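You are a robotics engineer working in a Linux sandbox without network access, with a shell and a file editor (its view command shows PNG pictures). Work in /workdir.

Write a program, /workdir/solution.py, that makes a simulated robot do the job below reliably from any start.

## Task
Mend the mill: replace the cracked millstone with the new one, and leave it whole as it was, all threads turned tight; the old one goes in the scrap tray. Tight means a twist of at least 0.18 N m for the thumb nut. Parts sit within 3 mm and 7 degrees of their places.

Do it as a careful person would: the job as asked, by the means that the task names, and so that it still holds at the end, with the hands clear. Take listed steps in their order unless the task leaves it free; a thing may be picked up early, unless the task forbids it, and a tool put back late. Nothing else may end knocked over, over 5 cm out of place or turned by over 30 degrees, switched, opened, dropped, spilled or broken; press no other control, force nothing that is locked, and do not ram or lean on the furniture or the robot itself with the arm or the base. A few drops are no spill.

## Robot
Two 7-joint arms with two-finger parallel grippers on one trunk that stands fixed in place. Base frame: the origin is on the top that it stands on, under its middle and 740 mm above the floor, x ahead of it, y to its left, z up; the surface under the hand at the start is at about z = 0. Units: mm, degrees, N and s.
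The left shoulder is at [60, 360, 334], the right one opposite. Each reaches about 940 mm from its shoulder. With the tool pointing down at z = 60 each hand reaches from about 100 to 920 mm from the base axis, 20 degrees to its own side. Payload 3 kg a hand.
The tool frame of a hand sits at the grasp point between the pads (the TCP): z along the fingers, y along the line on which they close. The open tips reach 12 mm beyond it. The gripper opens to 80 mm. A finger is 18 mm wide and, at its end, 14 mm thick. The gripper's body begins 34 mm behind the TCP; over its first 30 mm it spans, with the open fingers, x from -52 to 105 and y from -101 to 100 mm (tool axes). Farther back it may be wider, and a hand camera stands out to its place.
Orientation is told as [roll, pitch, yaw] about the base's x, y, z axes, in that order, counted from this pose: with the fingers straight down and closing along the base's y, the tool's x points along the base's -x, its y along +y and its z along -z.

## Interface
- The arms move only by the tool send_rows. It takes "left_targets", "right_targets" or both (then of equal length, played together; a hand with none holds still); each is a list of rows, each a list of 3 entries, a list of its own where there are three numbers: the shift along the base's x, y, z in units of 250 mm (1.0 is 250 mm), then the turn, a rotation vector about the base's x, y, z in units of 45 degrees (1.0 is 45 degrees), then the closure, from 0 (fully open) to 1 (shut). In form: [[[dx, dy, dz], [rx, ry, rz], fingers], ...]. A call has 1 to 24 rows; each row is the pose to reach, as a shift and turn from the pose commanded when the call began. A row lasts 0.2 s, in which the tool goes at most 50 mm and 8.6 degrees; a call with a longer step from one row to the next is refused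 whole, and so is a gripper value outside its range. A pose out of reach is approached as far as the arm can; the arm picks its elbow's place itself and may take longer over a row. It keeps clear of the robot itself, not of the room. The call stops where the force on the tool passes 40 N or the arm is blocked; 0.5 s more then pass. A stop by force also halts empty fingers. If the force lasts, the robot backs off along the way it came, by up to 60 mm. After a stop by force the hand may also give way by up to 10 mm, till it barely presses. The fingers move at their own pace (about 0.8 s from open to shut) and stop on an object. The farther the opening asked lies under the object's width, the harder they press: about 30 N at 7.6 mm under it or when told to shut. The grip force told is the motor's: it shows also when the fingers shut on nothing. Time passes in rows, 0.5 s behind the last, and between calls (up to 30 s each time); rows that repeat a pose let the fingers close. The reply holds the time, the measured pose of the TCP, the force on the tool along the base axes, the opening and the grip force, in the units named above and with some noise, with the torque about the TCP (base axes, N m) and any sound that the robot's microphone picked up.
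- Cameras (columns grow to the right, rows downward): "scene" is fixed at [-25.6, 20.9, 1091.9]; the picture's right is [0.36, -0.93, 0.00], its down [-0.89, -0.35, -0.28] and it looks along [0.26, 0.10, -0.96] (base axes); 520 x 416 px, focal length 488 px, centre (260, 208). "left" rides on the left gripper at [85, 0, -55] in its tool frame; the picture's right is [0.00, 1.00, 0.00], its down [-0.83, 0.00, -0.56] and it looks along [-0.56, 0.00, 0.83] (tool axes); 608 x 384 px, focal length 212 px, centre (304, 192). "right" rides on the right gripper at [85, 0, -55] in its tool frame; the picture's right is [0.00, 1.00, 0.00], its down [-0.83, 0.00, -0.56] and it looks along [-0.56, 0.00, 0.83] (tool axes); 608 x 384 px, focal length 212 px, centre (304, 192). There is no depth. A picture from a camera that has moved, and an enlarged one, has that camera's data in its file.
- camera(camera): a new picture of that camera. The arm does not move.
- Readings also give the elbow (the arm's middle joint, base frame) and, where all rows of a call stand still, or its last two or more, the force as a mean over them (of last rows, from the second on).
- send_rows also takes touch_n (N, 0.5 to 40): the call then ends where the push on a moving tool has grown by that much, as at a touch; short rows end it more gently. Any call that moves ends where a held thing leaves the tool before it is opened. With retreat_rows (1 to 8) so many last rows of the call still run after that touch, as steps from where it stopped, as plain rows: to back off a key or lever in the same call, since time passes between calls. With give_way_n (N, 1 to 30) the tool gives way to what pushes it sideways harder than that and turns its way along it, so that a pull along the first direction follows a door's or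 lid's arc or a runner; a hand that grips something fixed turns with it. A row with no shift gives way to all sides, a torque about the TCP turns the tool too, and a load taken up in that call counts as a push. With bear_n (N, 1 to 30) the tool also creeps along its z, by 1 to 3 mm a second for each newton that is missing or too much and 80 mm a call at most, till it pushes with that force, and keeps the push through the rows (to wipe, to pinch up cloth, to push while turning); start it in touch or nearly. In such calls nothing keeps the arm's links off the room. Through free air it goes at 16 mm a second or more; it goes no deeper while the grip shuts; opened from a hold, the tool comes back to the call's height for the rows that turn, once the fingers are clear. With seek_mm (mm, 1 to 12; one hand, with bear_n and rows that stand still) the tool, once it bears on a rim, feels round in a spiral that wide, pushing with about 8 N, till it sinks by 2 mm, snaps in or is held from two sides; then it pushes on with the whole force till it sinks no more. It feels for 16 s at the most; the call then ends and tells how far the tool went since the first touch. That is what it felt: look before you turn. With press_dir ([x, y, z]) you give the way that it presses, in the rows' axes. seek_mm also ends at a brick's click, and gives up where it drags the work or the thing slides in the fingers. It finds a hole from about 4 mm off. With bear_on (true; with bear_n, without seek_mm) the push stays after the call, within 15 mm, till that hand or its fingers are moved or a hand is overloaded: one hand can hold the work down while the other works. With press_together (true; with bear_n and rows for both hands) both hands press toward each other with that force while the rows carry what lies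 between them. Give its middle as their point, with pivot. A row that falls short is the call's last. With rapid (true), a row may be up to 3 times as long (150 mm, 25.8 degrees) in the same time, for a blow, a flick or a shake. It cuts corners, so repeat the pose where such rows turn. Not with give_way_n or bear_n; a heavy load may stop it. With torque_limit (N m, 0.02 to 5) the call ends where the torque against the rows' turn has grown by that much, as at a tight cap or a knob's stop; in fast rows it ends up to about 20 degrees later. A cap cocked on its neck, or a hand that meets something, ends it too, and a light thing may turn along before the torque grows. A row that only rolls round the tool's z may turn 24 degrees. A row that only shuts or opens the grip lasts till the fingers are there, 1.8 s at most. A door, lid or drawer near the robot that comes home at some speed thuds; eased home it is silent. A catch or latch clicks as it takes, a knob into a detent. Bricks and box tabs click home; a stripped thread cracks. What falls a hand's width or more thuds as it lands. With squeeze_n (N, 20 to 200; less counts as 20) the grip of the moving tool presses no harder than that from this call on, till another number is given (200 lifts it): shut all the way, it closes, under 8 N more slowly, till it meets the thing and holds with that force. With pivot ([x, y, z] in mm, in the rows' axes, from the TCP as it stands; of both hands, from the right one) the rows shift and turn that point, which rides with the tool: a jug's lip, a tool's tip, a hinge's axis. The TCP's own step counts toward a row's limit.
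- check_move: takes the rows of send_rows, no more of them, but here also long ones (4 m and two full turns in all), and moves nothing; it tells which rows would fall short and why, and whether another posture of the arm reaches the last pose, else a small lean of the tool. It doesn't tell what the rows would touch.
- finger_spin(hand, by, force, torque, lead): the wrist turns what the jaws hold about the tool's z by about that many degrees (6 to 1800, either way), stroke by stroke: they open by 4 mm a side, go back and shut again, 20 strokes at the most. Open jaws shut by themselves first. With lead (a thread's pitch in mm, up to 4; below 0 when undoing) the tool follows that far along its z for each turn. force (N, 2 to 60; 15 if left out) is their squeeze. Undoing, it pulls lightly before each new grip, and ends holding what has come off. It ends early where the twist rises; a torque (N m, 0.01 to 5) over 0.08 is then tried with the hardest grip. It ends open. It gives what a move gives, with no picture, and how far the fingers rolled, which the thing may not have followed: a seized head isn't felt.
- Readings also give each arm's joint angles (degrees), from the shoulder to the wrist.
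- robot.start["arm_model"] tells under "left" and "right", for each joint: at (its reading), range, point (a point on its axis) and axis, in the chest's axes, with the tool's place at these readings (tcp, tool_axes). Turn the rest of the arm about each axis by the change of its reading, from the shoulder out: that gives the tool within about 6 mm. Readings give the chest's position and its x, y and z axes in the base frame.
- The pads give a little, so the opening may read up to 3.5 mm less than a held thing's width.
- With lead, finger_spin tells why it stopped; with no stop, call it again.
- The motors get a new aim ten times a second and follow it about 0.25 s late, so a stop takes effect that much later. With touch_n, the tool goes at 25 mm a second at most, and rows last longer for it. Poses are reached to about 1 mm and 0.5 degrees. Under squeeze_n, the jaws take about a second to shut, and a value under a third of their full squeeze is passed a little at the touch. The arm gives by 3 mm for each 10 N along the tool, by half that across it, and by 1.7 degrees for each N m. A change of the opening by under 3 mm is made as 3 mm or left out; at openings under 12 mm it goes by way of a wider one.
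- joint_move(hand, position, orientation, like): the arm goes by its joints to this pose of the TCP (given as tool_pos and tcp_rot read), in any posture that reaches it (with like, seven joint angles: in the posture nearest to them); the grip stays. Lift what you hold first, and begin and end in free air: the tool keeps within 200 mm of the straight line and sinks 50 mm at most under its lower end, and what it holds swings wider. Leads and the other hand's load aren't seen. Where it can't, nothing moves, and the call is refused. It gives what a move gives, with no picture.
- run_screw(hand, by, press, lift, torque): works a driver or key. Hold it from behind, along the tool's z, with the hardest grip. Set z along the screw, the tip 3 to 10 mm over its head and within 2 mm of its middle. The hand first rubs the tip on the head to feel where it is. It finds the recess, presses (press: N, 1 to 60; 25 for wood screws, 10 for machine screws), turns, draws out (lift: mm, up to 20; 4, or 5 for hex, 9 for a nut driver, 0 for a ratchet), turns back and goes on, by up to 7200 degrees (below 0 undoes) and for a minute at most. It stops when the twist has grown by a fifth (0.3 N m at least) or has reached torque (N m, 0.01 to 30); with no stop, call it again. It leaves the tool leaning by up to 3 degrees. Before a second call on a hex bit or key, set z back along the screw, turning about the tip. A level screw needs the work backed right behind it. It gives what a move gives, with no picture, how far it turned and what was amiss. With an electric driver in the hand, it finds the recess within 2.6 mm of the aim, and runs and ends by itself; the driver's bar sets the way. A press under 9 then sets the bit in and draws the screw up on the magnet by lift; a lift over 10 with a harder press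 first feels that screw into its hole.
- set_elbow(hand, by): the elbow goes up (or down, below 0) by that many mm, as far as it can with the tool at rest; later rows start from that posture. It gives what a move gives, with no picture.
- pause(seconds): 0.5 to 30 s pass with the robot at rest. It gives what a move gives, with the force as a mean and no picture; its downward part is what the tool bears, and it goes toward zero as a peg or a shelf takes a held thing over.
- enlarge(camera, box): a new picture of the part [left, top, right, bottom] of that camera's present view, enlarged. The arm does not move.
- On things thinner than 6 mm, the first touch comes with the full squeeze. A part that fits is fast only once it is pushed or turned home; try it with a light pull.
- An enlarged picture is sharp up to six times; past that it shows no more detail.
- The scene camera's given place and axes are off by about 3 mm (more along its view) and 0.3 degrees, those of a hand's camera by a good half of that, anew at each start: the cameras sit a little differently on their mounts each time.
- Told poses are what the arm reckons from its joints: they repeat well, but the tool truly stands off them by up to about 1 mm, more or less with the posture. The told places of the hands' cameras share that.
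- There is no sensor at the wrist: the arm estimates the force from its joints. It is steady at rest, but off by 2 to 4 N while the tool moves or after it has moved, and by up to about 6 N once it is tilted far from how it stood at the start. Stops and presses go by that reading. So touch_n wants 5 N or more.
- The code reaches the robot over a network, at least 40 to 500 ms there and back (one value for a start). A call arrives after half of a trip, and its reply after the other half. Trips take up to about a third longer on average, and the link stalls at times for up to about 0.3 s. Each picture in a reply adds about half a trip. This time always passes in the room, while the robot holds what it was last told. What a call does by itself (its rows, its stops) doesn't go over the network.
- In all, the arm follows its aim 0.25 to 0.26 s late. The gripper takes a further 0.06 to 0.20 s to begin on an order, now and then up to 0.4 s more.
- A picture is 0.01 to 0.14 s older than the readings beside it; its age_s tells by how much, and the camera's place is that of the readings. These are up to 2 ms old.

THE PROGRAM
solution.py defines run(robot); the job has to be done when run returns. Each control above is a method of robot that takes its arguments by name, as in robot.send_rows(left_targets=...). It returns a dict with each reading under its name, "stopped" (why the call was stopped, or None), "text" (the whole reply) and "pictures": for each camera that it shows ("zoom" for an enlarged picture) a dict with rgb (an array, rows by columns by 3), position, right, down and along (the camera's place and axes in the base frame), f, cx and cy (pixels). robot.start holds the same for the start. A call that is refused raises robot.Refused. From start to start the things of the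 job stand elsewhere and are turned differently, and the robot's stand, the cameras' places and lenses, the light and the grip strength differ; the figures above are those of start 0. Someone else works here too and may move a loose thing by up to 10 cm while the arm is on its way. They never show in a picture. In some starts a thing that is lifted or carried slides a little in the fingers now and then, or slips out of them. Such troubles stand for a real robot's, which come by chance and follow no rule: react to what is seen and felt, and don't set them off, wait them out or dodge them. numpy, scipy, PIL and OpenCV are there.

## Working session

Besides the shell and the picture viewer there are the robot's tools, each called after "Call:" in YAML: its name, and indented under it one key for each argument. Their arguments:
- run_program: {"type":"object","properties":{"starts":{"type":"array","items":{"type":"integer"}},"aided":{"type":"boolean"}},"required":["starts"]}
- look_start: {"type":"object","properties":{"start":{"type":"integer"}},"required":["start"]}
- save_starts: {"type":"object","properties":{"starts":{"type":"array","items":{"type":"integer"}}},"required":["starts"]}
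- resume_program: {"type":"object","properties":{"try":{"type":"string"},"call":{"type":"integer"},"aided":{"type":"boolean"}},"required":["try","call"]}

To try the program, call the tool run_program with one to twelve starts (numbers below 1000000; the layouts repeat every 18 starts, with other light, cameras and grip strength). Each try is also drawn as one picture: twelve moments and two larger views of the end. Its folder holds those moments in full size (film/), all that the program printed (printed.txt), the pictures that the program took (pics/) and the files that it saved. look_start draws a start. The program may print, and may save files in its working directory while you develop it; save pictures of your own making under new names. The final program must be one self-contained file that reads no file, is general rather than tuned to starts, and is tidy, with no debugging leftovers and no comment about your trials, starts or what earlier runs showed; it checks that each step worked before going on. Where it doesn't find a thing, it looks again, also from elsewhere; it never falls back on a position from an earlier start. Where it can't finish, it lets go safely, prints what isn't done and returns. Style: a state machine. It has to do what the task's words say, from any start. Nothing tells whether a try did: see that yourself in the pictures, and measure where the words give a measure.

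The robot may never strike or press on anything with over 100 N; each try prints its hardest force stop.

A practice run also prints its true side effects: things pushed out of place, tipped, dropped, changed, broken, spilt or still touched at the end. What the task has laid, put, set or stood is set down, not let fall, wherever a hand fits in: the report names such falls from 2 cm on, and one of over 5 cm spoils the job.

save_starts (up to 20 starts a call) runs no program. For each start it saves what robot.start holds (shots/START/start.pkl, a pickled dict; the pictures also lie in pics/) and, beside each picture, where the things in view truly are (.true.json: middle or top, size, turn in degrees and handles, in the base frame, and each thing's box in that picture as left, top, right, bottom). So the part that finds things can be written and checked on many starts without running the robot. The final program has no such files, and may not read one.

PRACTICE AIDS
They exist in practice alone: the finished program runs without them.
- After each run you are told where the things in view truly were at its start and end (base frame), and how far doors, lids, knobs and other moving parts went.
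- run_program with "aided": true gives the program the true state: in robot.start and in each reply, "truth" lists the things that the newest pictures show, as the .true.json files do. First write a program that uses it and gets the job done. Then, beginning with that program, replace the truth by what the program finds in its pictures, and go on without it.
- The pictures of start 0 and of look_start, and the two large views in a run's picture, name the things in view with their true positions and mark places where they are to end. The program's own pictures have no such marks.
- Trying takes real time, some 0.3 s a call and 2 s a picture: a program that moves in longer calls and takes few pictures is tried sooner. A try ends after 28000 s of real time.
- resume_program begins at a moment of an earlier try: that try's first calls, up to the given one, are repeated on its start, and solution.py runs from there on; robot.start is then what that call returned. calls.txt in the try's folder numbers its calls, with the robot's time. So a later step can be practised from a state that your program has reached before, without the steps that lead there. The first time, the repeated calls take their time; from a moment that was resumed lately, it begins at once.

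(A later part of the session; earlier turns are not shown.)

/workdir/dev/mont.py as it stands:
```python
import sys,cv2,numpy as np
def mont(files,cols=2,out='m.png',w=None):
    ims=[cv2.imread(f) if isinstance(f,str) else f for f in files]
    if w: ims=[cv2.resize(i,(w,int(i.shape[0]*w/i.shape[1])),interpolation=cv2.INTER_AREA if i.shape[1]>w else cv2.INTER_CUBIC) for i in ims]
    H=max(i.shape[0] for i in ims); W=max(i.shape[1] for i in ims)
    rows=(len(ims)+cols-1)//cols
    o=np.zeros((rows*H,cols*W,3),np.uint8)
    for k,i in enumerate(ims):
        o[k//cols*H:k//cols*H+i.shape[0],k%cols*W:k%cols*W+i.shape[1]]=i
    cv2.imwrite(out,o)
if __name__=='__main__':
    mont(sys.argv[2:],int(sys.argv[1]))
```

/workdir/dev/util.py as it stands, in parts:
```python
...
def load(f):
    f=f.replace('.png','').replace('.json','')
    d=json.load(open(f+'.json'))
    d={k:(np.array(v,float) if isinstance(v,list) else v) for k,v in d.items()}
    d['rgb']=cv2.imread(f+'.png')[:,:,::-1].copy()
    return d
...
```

View /workdir/m.png

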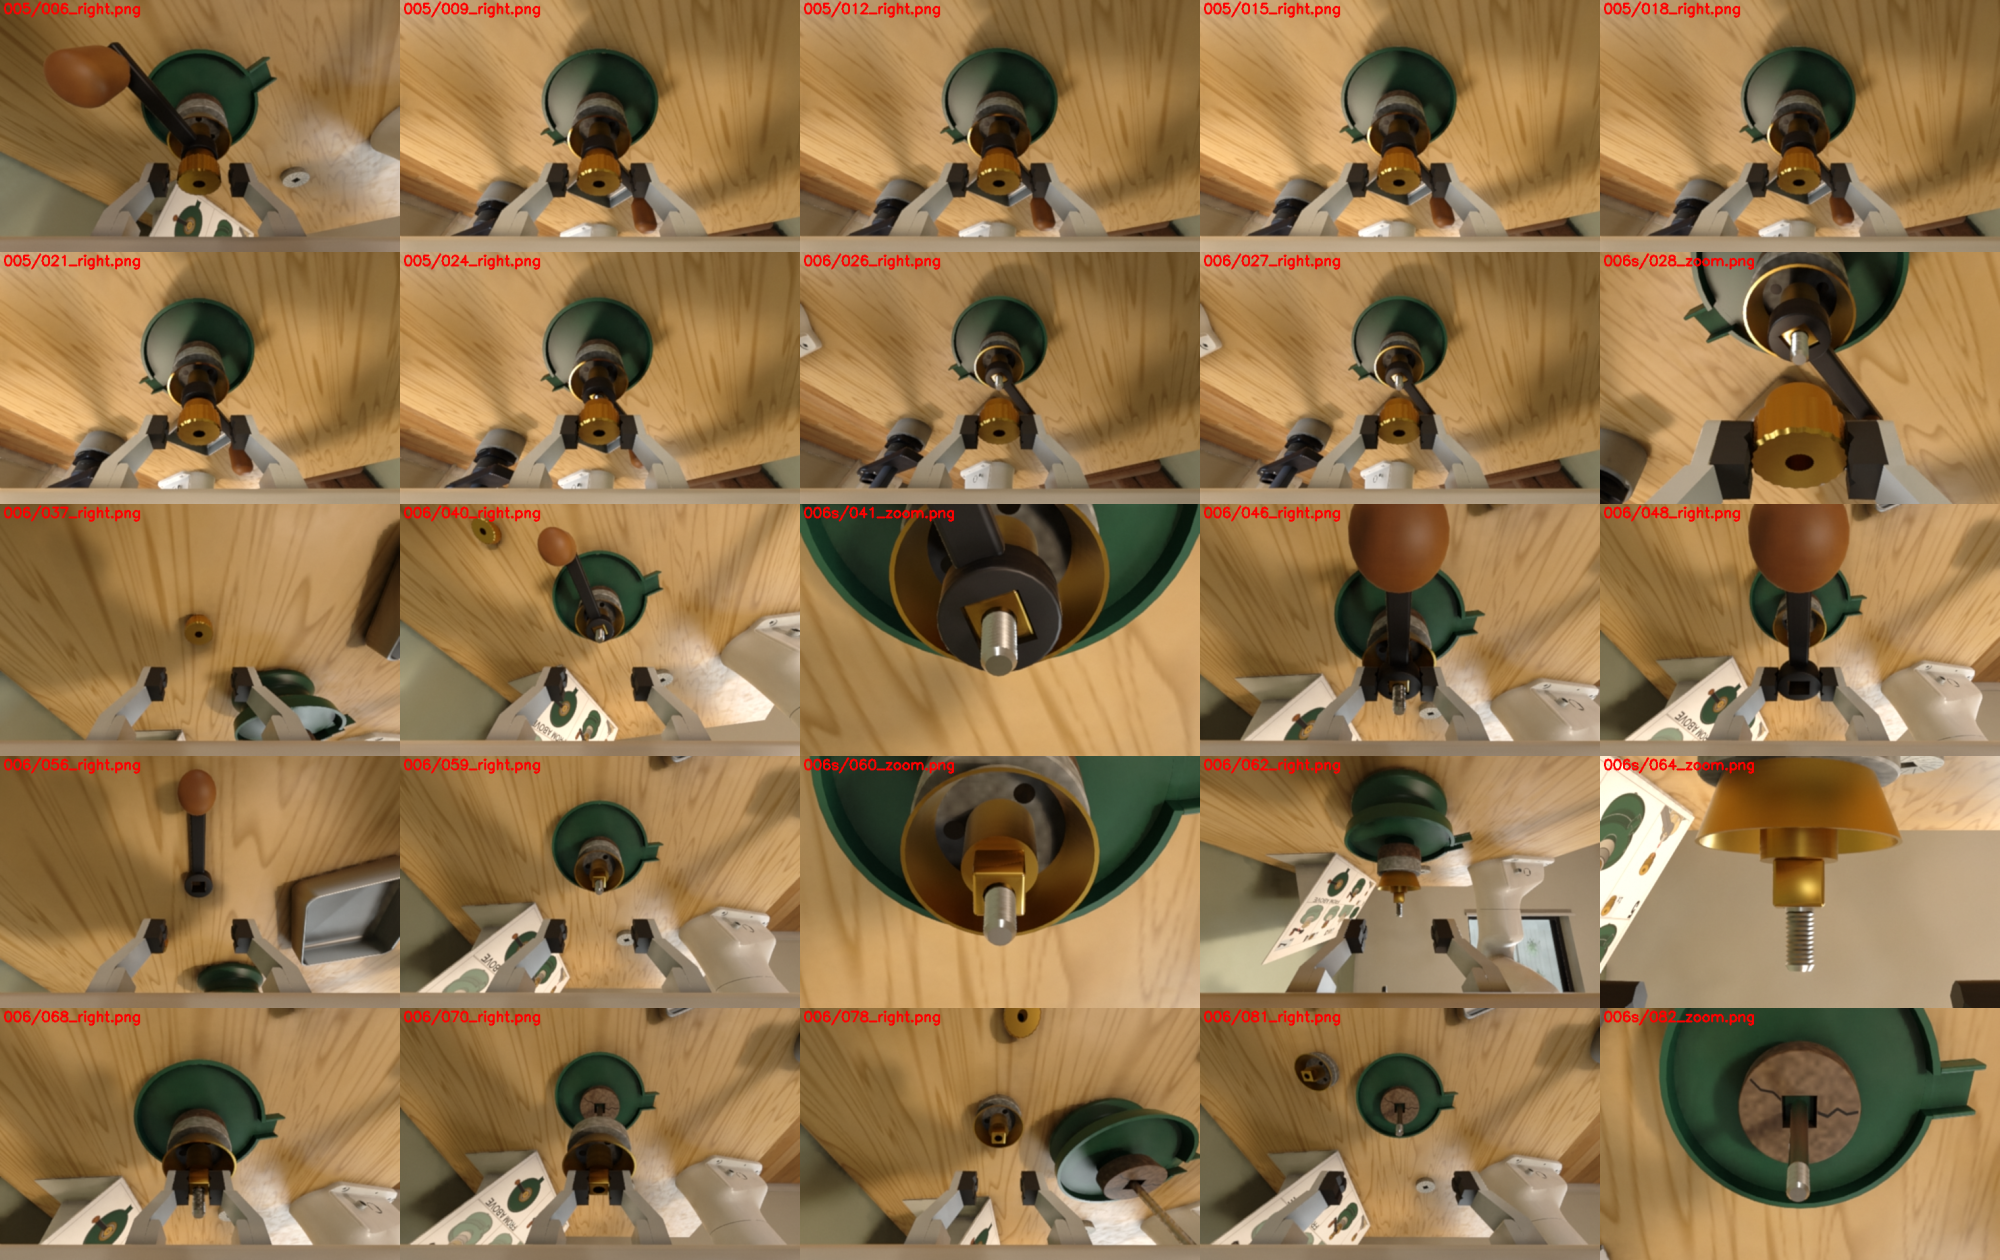

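View /workdir/m1.png

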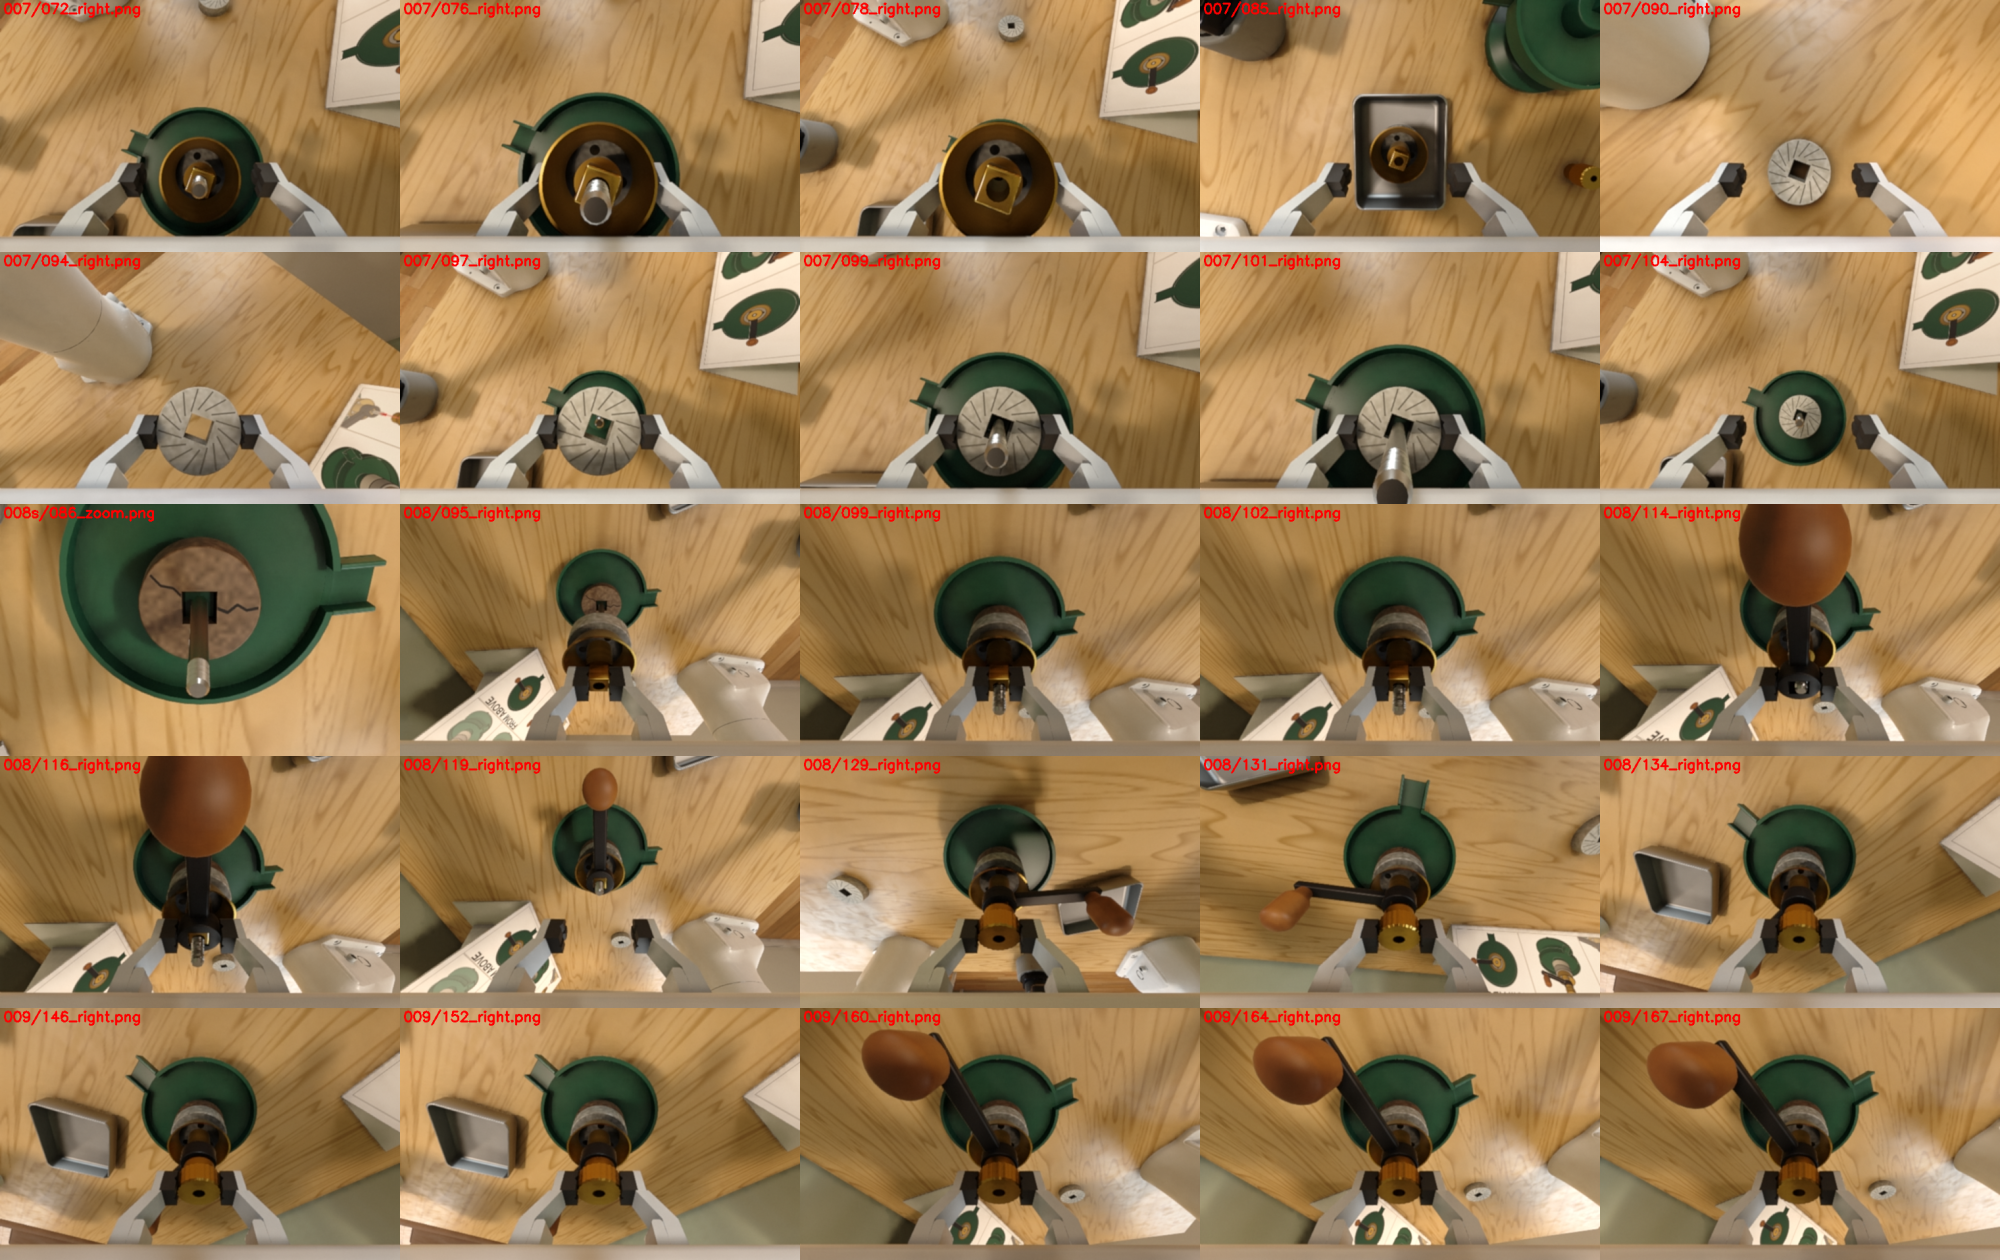

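```bash
cd /workdir; python - <<'E'
import sys,pickle,cv2,numpy as np; sys.path.insert(0,'dev')
from mont import mont
from util import *
A=[]
for s in (1,6,14):
    log,truth=pickle.load(open(f'runs/012_start{s}/log.pkl','rb'))
    pic=log[0][1]
    A.append(cv2.resize(pic['rgb'][:,:,::-1],None,fx=1.5,fy=1.5,interpolation=cv2.INTER_CUBIC))
A.append(cv2.resize(cv2.imread('start0/pics/000_left.png'),None,fx=1.5,fy=1.5,interpolation=cv2.INTER_CUBIC))
mont(A,2,'m.png')
B=[]
for s in (1,3,6,8,10,11,13,14,15,16):
    log,truth=pickle.load(open(f'runs/012_start{s}/log.pkl','rb'))
    for tag,pic,pose in log[:2]:
        im=cv2.GaussianBlur(pic['rgb'].astype(np.float32),(0,0),1)+8
        L=np.log(im); a=L[...,0]-L[...,1]; b=L[...,1]-L[...,2]
        H,_,_=np.histogram2d(a.ravel(),b.ravel(),[60,60],[[0.05,0.65],[0.2,1.4]])
        H=cv2.GaussianBlur(H,(0,0),1.5); i,j=np.unravel_index(H.argmax(),H.shape)
        a0,b0=0.05+(i+.5)*.01,0.2+(j+.5)*.02
        print(s,tag,round(a0,2),round(b0,2))
        v=np.stack([np.clip(128+(b-b0)*250,0,255)]*3,-1).astype(np.uint8)
        wood=(b>b0-.22)&(b<b0+.4)&(abs(a-a0-(b-b0)*.3)<.12)
        v=pic['rgb'][:,:,::-1].copy(); v[wood]=v[wood]//3+np.array([120,0,0],np.uint8)
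        B.append(v)
mont(B,4,'m1.png',w=480)
E
```

```text
1 left 0.2 0.41
1 s1 0.2 0.39
3 left 0.2 0.41
3 s1 0.18 0.37
6 left 0.24 0.43
6 s1 0.18 0.37
8 left 0.2 0.39
8 s1 0.18 0.39
10 left 0.16 0.31
10 s1 0.16 0.37
11 left 0.2 0.43
11 s1 0.18 0.45
13 left 0.18 0.35
13 s1 0.16 0.33
14 left 0.22 0.37
14 s1 0.2 0.35
15 left 0.22 0.45
15 s1 0.2 0.43
16 left 0.06 0.29
16 s1 0.24 0.43
```

View /workdir/m.png

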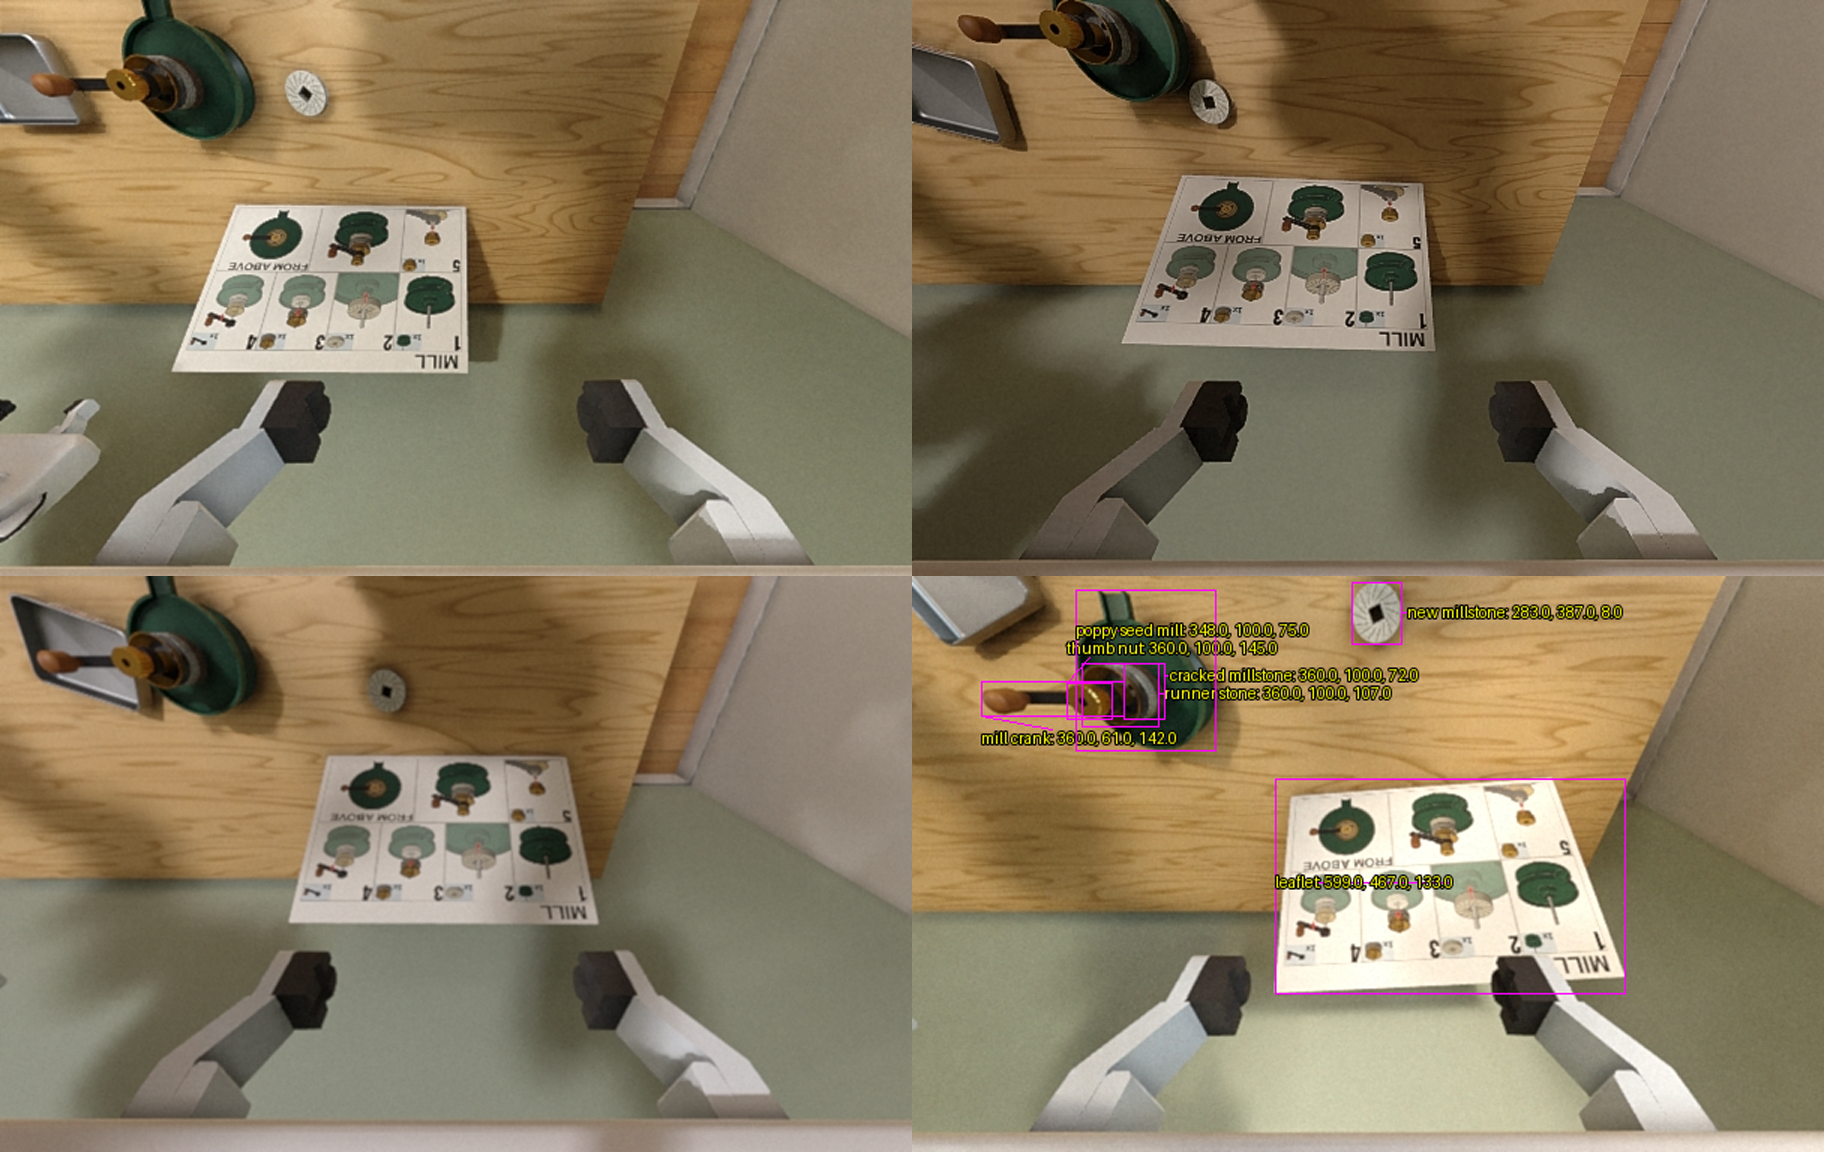

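View /workdir/m1.png

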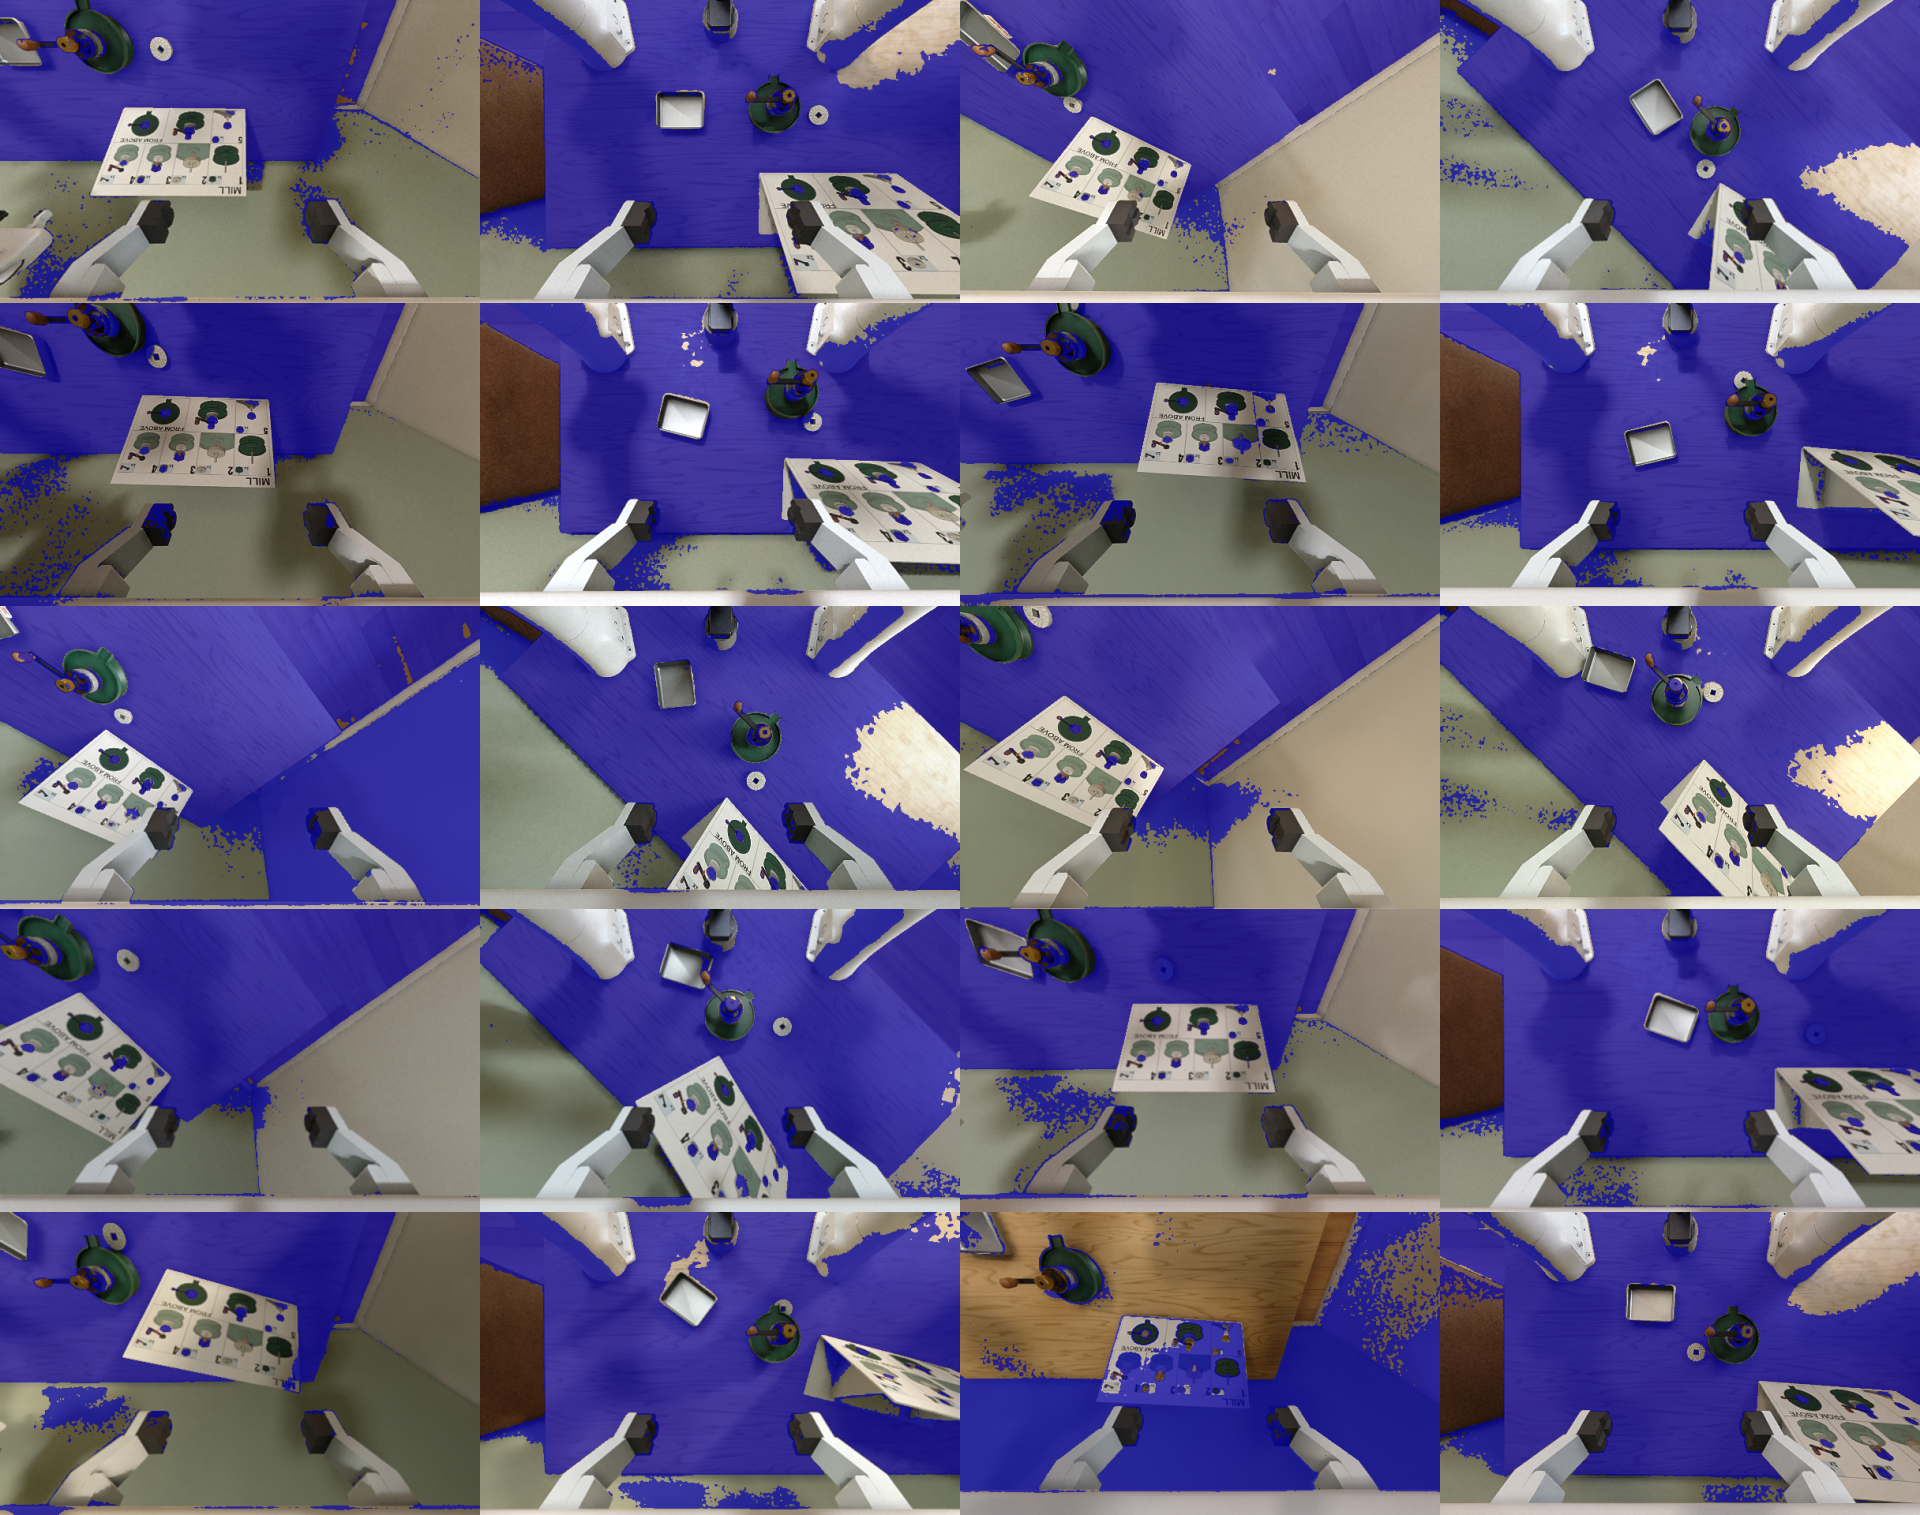

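```bash
mkdir -p /workdir/src; cd /workdir; cat runs/013_start6/printed.txt | cut -c1-600 | head -30; grep -n "bear_n\|finger_spin\|torque_limit" runs/008_start0/solution.py runs/009_start0/solution.py runs/010_start0/solution.py runs/011_start0/solution.py | cut -c1-260; sed -n '/^def run/,$p' runs/009_start0/solution.py; cat runs/009_start0/printed.txt | cut -c1-220 | tail -40
```

```text
1.6 [329.7, 520.3, 519.5] [-0.1, -0.2, 0.0] [-20, -43, -7, 129, -4, 93, -25] 80.0 [-0.4, -0.8, 1.3]
3.9 [209.6, 199.8, 330.3] [0.0, 0.0, 0.1] [56, 6, 20, 112, -2, 63, 76] 80.0 [-0.4, -1.1, 0.2]
4.8 [209.6, 200.2, 291.7] [0.0, 0.0, 0.1] [56, 8, 20, 115, -3, 57, 77] 80.0 [-0.9, -0.6, 0.8]
a 0 {'stopped': None, 'right hand would fall short': 'row 3, 4, 5, 6, 7, 8, 9, 10, 11, 12, 13, 14 (row 3: the arm would meet the other arm; short by 0.0 mm and 14.0 degrees; no clear posture reaches the last pose from here; it does with the tool turned by [3.0, 15.0, 0.0] degrees about the base axes)'} right hand would fall short: row 3, 4, 5, 6, 7, 8, 9, 10, 11, 12, 13, 14 (row 3: the arm would meet the other arm; short by 0.0 mm and 14.0 degrees; no clear posture reaches the last pose from here; it does with the tool turned by [3.0, 15.0, 0.0] degrees about the base axes)
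a -60 {'stopped': None, 'right hand would fall short': 'row 1, 3, 4, 5, 6, 7, 8, 9, 10, 11, 12, 13, 14 (row 1: the arm would meet the other arm; short by 60.0 mm and 0.0 degrees; no clear posture reaches the last pose from here; it does with the tool turned by [3.0, 15.0, 0.0] degrees about the base axes)'} 
[-54.2, -32.7, -1.5, 116.7, -0.6, 95.9, 0.5] [-1.0, 279.2, 645.0] 7.5
b 0 {'stopped': None, 'right hand would fall short': 'row 2, 3, 4, 5, 6, 7, 8, 9, 10, 11, 12, 13, 14 (row 2: the arm would meet the other arm; short by 0.0 mm and 20.0 degrees; no clear posture reaches the last pose from here; it does with the tool turned by [3.0, 15.0, 0.0] degrees about the base axes)'} 
b -60 {'stopped': None, 'right hand would fall short': 'row 2, 3, 4, 5, 6, 7, 8, 9, 10, 11, 12, 13, 14 (row 2: the arm would meet the other arm; short by 0.0 mm and 16.0 degrees; no clear posture reaches the last pose from here; it does with the tool turned by [3.0, 15.0, 0.0] degrees about the base axes)'} 
Traceback (most recent call last):
  File "solution.py", line 54, in run
    rep=robot.joint_move(hand='left',position=p,orientation=[0,0,y],like=like); print(rep['left_joint angles'],rep['left_elbow'],rep['time'])
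Refused: it found no way there; nothing moved
runs/008_start0/solution.py:54:        brief(R.go(hold=2,bear_n=8,seek_mm=5)); R.p,R.R=R.meas(); tr(robot,names=n)
runs/008_start0/solution.py:62:        brief(R.go(hold=2,bear_n=8,seek_mm=4)); R.p,R.R=R.meas(); tr(robot,names=n)
runs/008_start0/solution.py:68:    brief(R.go(rpy=[0,0,10],rstep=20,bear_n=5)); R.p,R.R=R.meas(); tr(robot,names=n)
runs/008_start0/solution.py:69:    brief(R.go(rpy=[0,0,-50],rstep=20,bear_n=5)); R.p,R.R=R.meas(); tr(robot,names=n)
runs/009_start0/solution.py:61:        rep=show('turn',robot.send_rows(right_targets=rows,torque_limit=0.15))
runs/009_start0/solution.py:67:        rep=show('tight',robot.send_rows(right_targets=rows,torque_limit=lim)); tr(robot,names=n)
runs/011_start0/solution.py:50:        rd(('spin',tq),robot.finger_spin(hand='right',by=40,torque=tq,lead=1.25,force=30))
def run(robot):
    n=('runner stone','mill crank','thumb nut','poppy seed mill')
    def show(tag,rep):
        print(tag,rep['time'],rep['right_tool_pos'],rep['right_tcp_rot'],rep['right_joint angles'][6],rep['right_width'],rep['right_grip_force'],rep['right_contact_force'],rep['right_moment'],(rep['stopped'] or '')[:100])
        brief(rep) if not rep['stopped'] and len(rep['text'].split('\n'))>21 else None
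        return rep
    op=1-40/80
    rep=robot.pause(seconds=0.5)
    for k in range(9):
        p=np.array(rep['right_tool_pos']); d=np.array([360-p[0],100-p[1],0])/250
        N=int((rep['right_joint angles'][6]+180)/24)
        rows=[[[0,0,0],[0,0,0],op]]+[[list(d),[0,0,23.5*i/45],op] for i in range(1,N+1)]+[[list(d),[0,0,23.5*N/45],1.0]]
        rep=show('back',robot.send_rows(right_targets=rows,squeeze_n=30))
        step=23.5 if k<5 else 8
        N=12 if k<5 else 24
        rows=[[[0,0,-1.25*step*i/360/250],[0,0,-step*i/45],1.0] for i in range(1,N+1)]
        rep=show('turn',robot.send_rows(right_targets=rows,torque_limit=0.15))
        if k in(2,4) or rep['stopped']: tr(robot,names=n)
        if rep['stopped']: break
    show('pause',robot.pause(seconds=0.5))
    for lim in (0.25,0.35):
        rows=[[[0,0,0],[0,0,-1.5*i/45],1.0] for i in range(1,21)]
        rep=show('tight',robot.send_rows(right_targets=rows,torque_limit=lim)); tr(robot,names=n)
        show('pause',robot.pause(seconds=0.5))
back 357.9 [360.1, 100.5, 160.5] [0.0, -0.5, -127.6] -154.4 29.6 29.9 [-2.9, 2.1, 0.1] [0.14, 0.09, 0.03] 
turn 361.6 [359.7, 100.3, 159.5] [0.0, -0.5, -49.6] 110.5 29.6 30.2 [-2.9, 2.8, -0.3] [0.13, 0.19, -0.08] 
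back 366.4 [359.8, 99.9, 159.4] [0.2, -0.1, -127.6] -154.4 29.2 30.0 [-2.5, 3.5, 0.0] [-0.09, 0.03, 0.13] 
turn 369.6 [360.0, 99.8, 158.6] [0.0, -0.5, -49.5] 110.1 28.8 30.1 [-1.6, 3.3, -0.5] [0.03, 0.16, -0.04] 
back 374.6 [360.4, 100.6, 159.0] [0.2, -0.2, -127.6] -154.6 29.5 29.8 [-3.5, 1.9, -0.1] [0.15, 0.1, 0.0] 
turn 378.3 [359.9, 100.6, 158.0] [0.1, -0.1, -49.6] 109.8 29.5 30.4 [-5.5, 2.5, -1.1] [0.02, 0.2, 0.09] 
   TRUTH [('runner ', [360.0, 100.0, 107.0], -87.0, 0), ('mill cr', [362.0, 60.0, 140.0], -87.0, 3), ('thumb n', [360.0, 100.0, 149.0], -135.0, 0), ('poppy s', [348.0, 100.0, 75.0], -90.0, 0)]
back 383.8 [359.9, 99.9, 157.9] [0.2, -0.1, -127.5] -154.8 29.4 30.2 [-2.8, 3.0, -0.8] [0.2, 0.14, 0.09] 
turn 387.1 [360.1, 100.0, 156.6] [0.1, -0.3, -49.6] 109.9 29.3 29.7 [-2.9, 4.2, -0.2] [0.11, 0.05, 0.04] 
back 391.9 [359.7, 99.4, 156.8] [-0.1, -0.4, -127.7] -155.0 29.2 30.0 [-3.6, 2.0, 0.0] [0.04, 0.07, 0.02] 
turn 395.5 [360.2, 100.1, 155.7] [0.1, -0.4, -49.6] 109.9 28.8 29.4 [-3.8, 3.7, -1.4] [-0.02, 0.02, -0.08] 
   TRUTH [('runner ', [360.0, 100.0, 107.0], -87.0, 0), ('mill cr', [362.0, 60.0, 140.0], -87.0, 3), ('thumb n', [360.0, 100.0, 147.0], 25.0, 0), ('poppy s', [348.0, 100.0, 75.0], -90.0, 0)]
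back 401.0 [360.0, 99.7, 155.9] [-0.1, -0.4, -127.6] -155.0 29.6 30.2 [-3.1, 3.0, 0.4] [0.1, 0.18, 0.09] 
turn 406.6 [360.5, 100.2, 155.3] [0.1, -0.4, 40.4] 23.5 29.6 30.2 [-1.4, 9.0, 0.4] [-0.19, -0.18, 0.1] 
back 410.6 [359.6, 99.3, 154.8] [-0.1, -0.3, -131.8] -151.0 29.4 30.2 [-2.7, 3.8, -0.5] [-0.16, 0.23, 0.07] 
turn 416.3 [360.8, 100.1, 154.3] [0.1, -0.5, 36.3] 27.5 29.4 29.5 [1.4, 8.6, -0.3] [-0.04, 0.08, 0.0] 
back 420.6 [359.4, 99.2, 154.2] [0.1, -0.1, -135.7] -147.2 28.8 30.0 [-2.3, 1.2, -0.8] [-0.04, 0.04, 0.03] 
turn 425.5 [360.5, 101.1, 153.9] [0.0, -0.5, 68.2] -2.8 28.8 29.9 [-0.9, 2.7, -0.9] [-0.1, -0.07, -0.13] stopped in row 21 (right hand): the torque grew by the amount asked; the commanded pose is now the m
   TRUTH [('runner ', [360.0, 100.0, 106.0], -87.0, 0), ('mill cr', [361.0, 61.0, 142.0], -88.0, 0), ('thumb n', [360.0, 100.0, 145.0], -157.0, 0), ('poppy s', [348.0, 100.0, 75.0], -90.0, 0)]
pause 427.3 [360.5, 101.1, 153.9] [0.0, -0.5, 68.3] -2.9 28.8 29.4 [-0.8, 4.0, -1.1] [0.03, -0.14, -0.03] 
tight 428.8 [360.5, 101.1, 153.9] [0.0, -0.5, 65.4] -0.2 28.8 30.1 [-0.2, 0.6, -0.1] [0.18, 0.04, -0.25] stopped in row 3 (right hand): the torque grew by the amount asked; the commanded pose is now the me
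   TRUTH [('runner ', [360.0, 100.0, 106.0], -87.0, 0), ('mill cr', [361.0, 61.0, 142.0], -88.0, 0), ('thumb n', [360.0, 100.0, 145.0], -159.0, 0), ('poppy s', [348.0, 100.0, 75.0], -90.0, 0)]
pause 430.5 [360.5, 101.1, 153.9] [0.0, -0.5, 65.6] -0.3 28.8 29.6 [-0.2, -0.1, -0.2] [0.26, 0.15, -0.19] 
tight 432.0 [360.6, 101.1, 153.9] [0.0, -0.5, 63.2] 2.0 28.8 29.7 [-0.8, -1.2, 2.5] [-0.1, 0.04, -0.11] stopped in row 3 (right hand): the torque grew by the amount asked; the commanded pose is now the me
   TRUTH [('runner ', [360.0, 100.0, 106.0], -87.0, 0), ('mill cr', [361.0, 61.0, 142.0], -88.0, 0), ('thumb n', [360.0, 100.0, 145.0], -162.0, 0), ('poppy s', [348.0, 100.0, 75.0], -90.0, 0)]
pause 433.8 [360.6, 101.1, 153.9] [0.0, -0.5, 63.2] 1.9 28.8 30.6 [1.2, 2.4, 0.3] [-0.02, 0.12, -0.02] 
```

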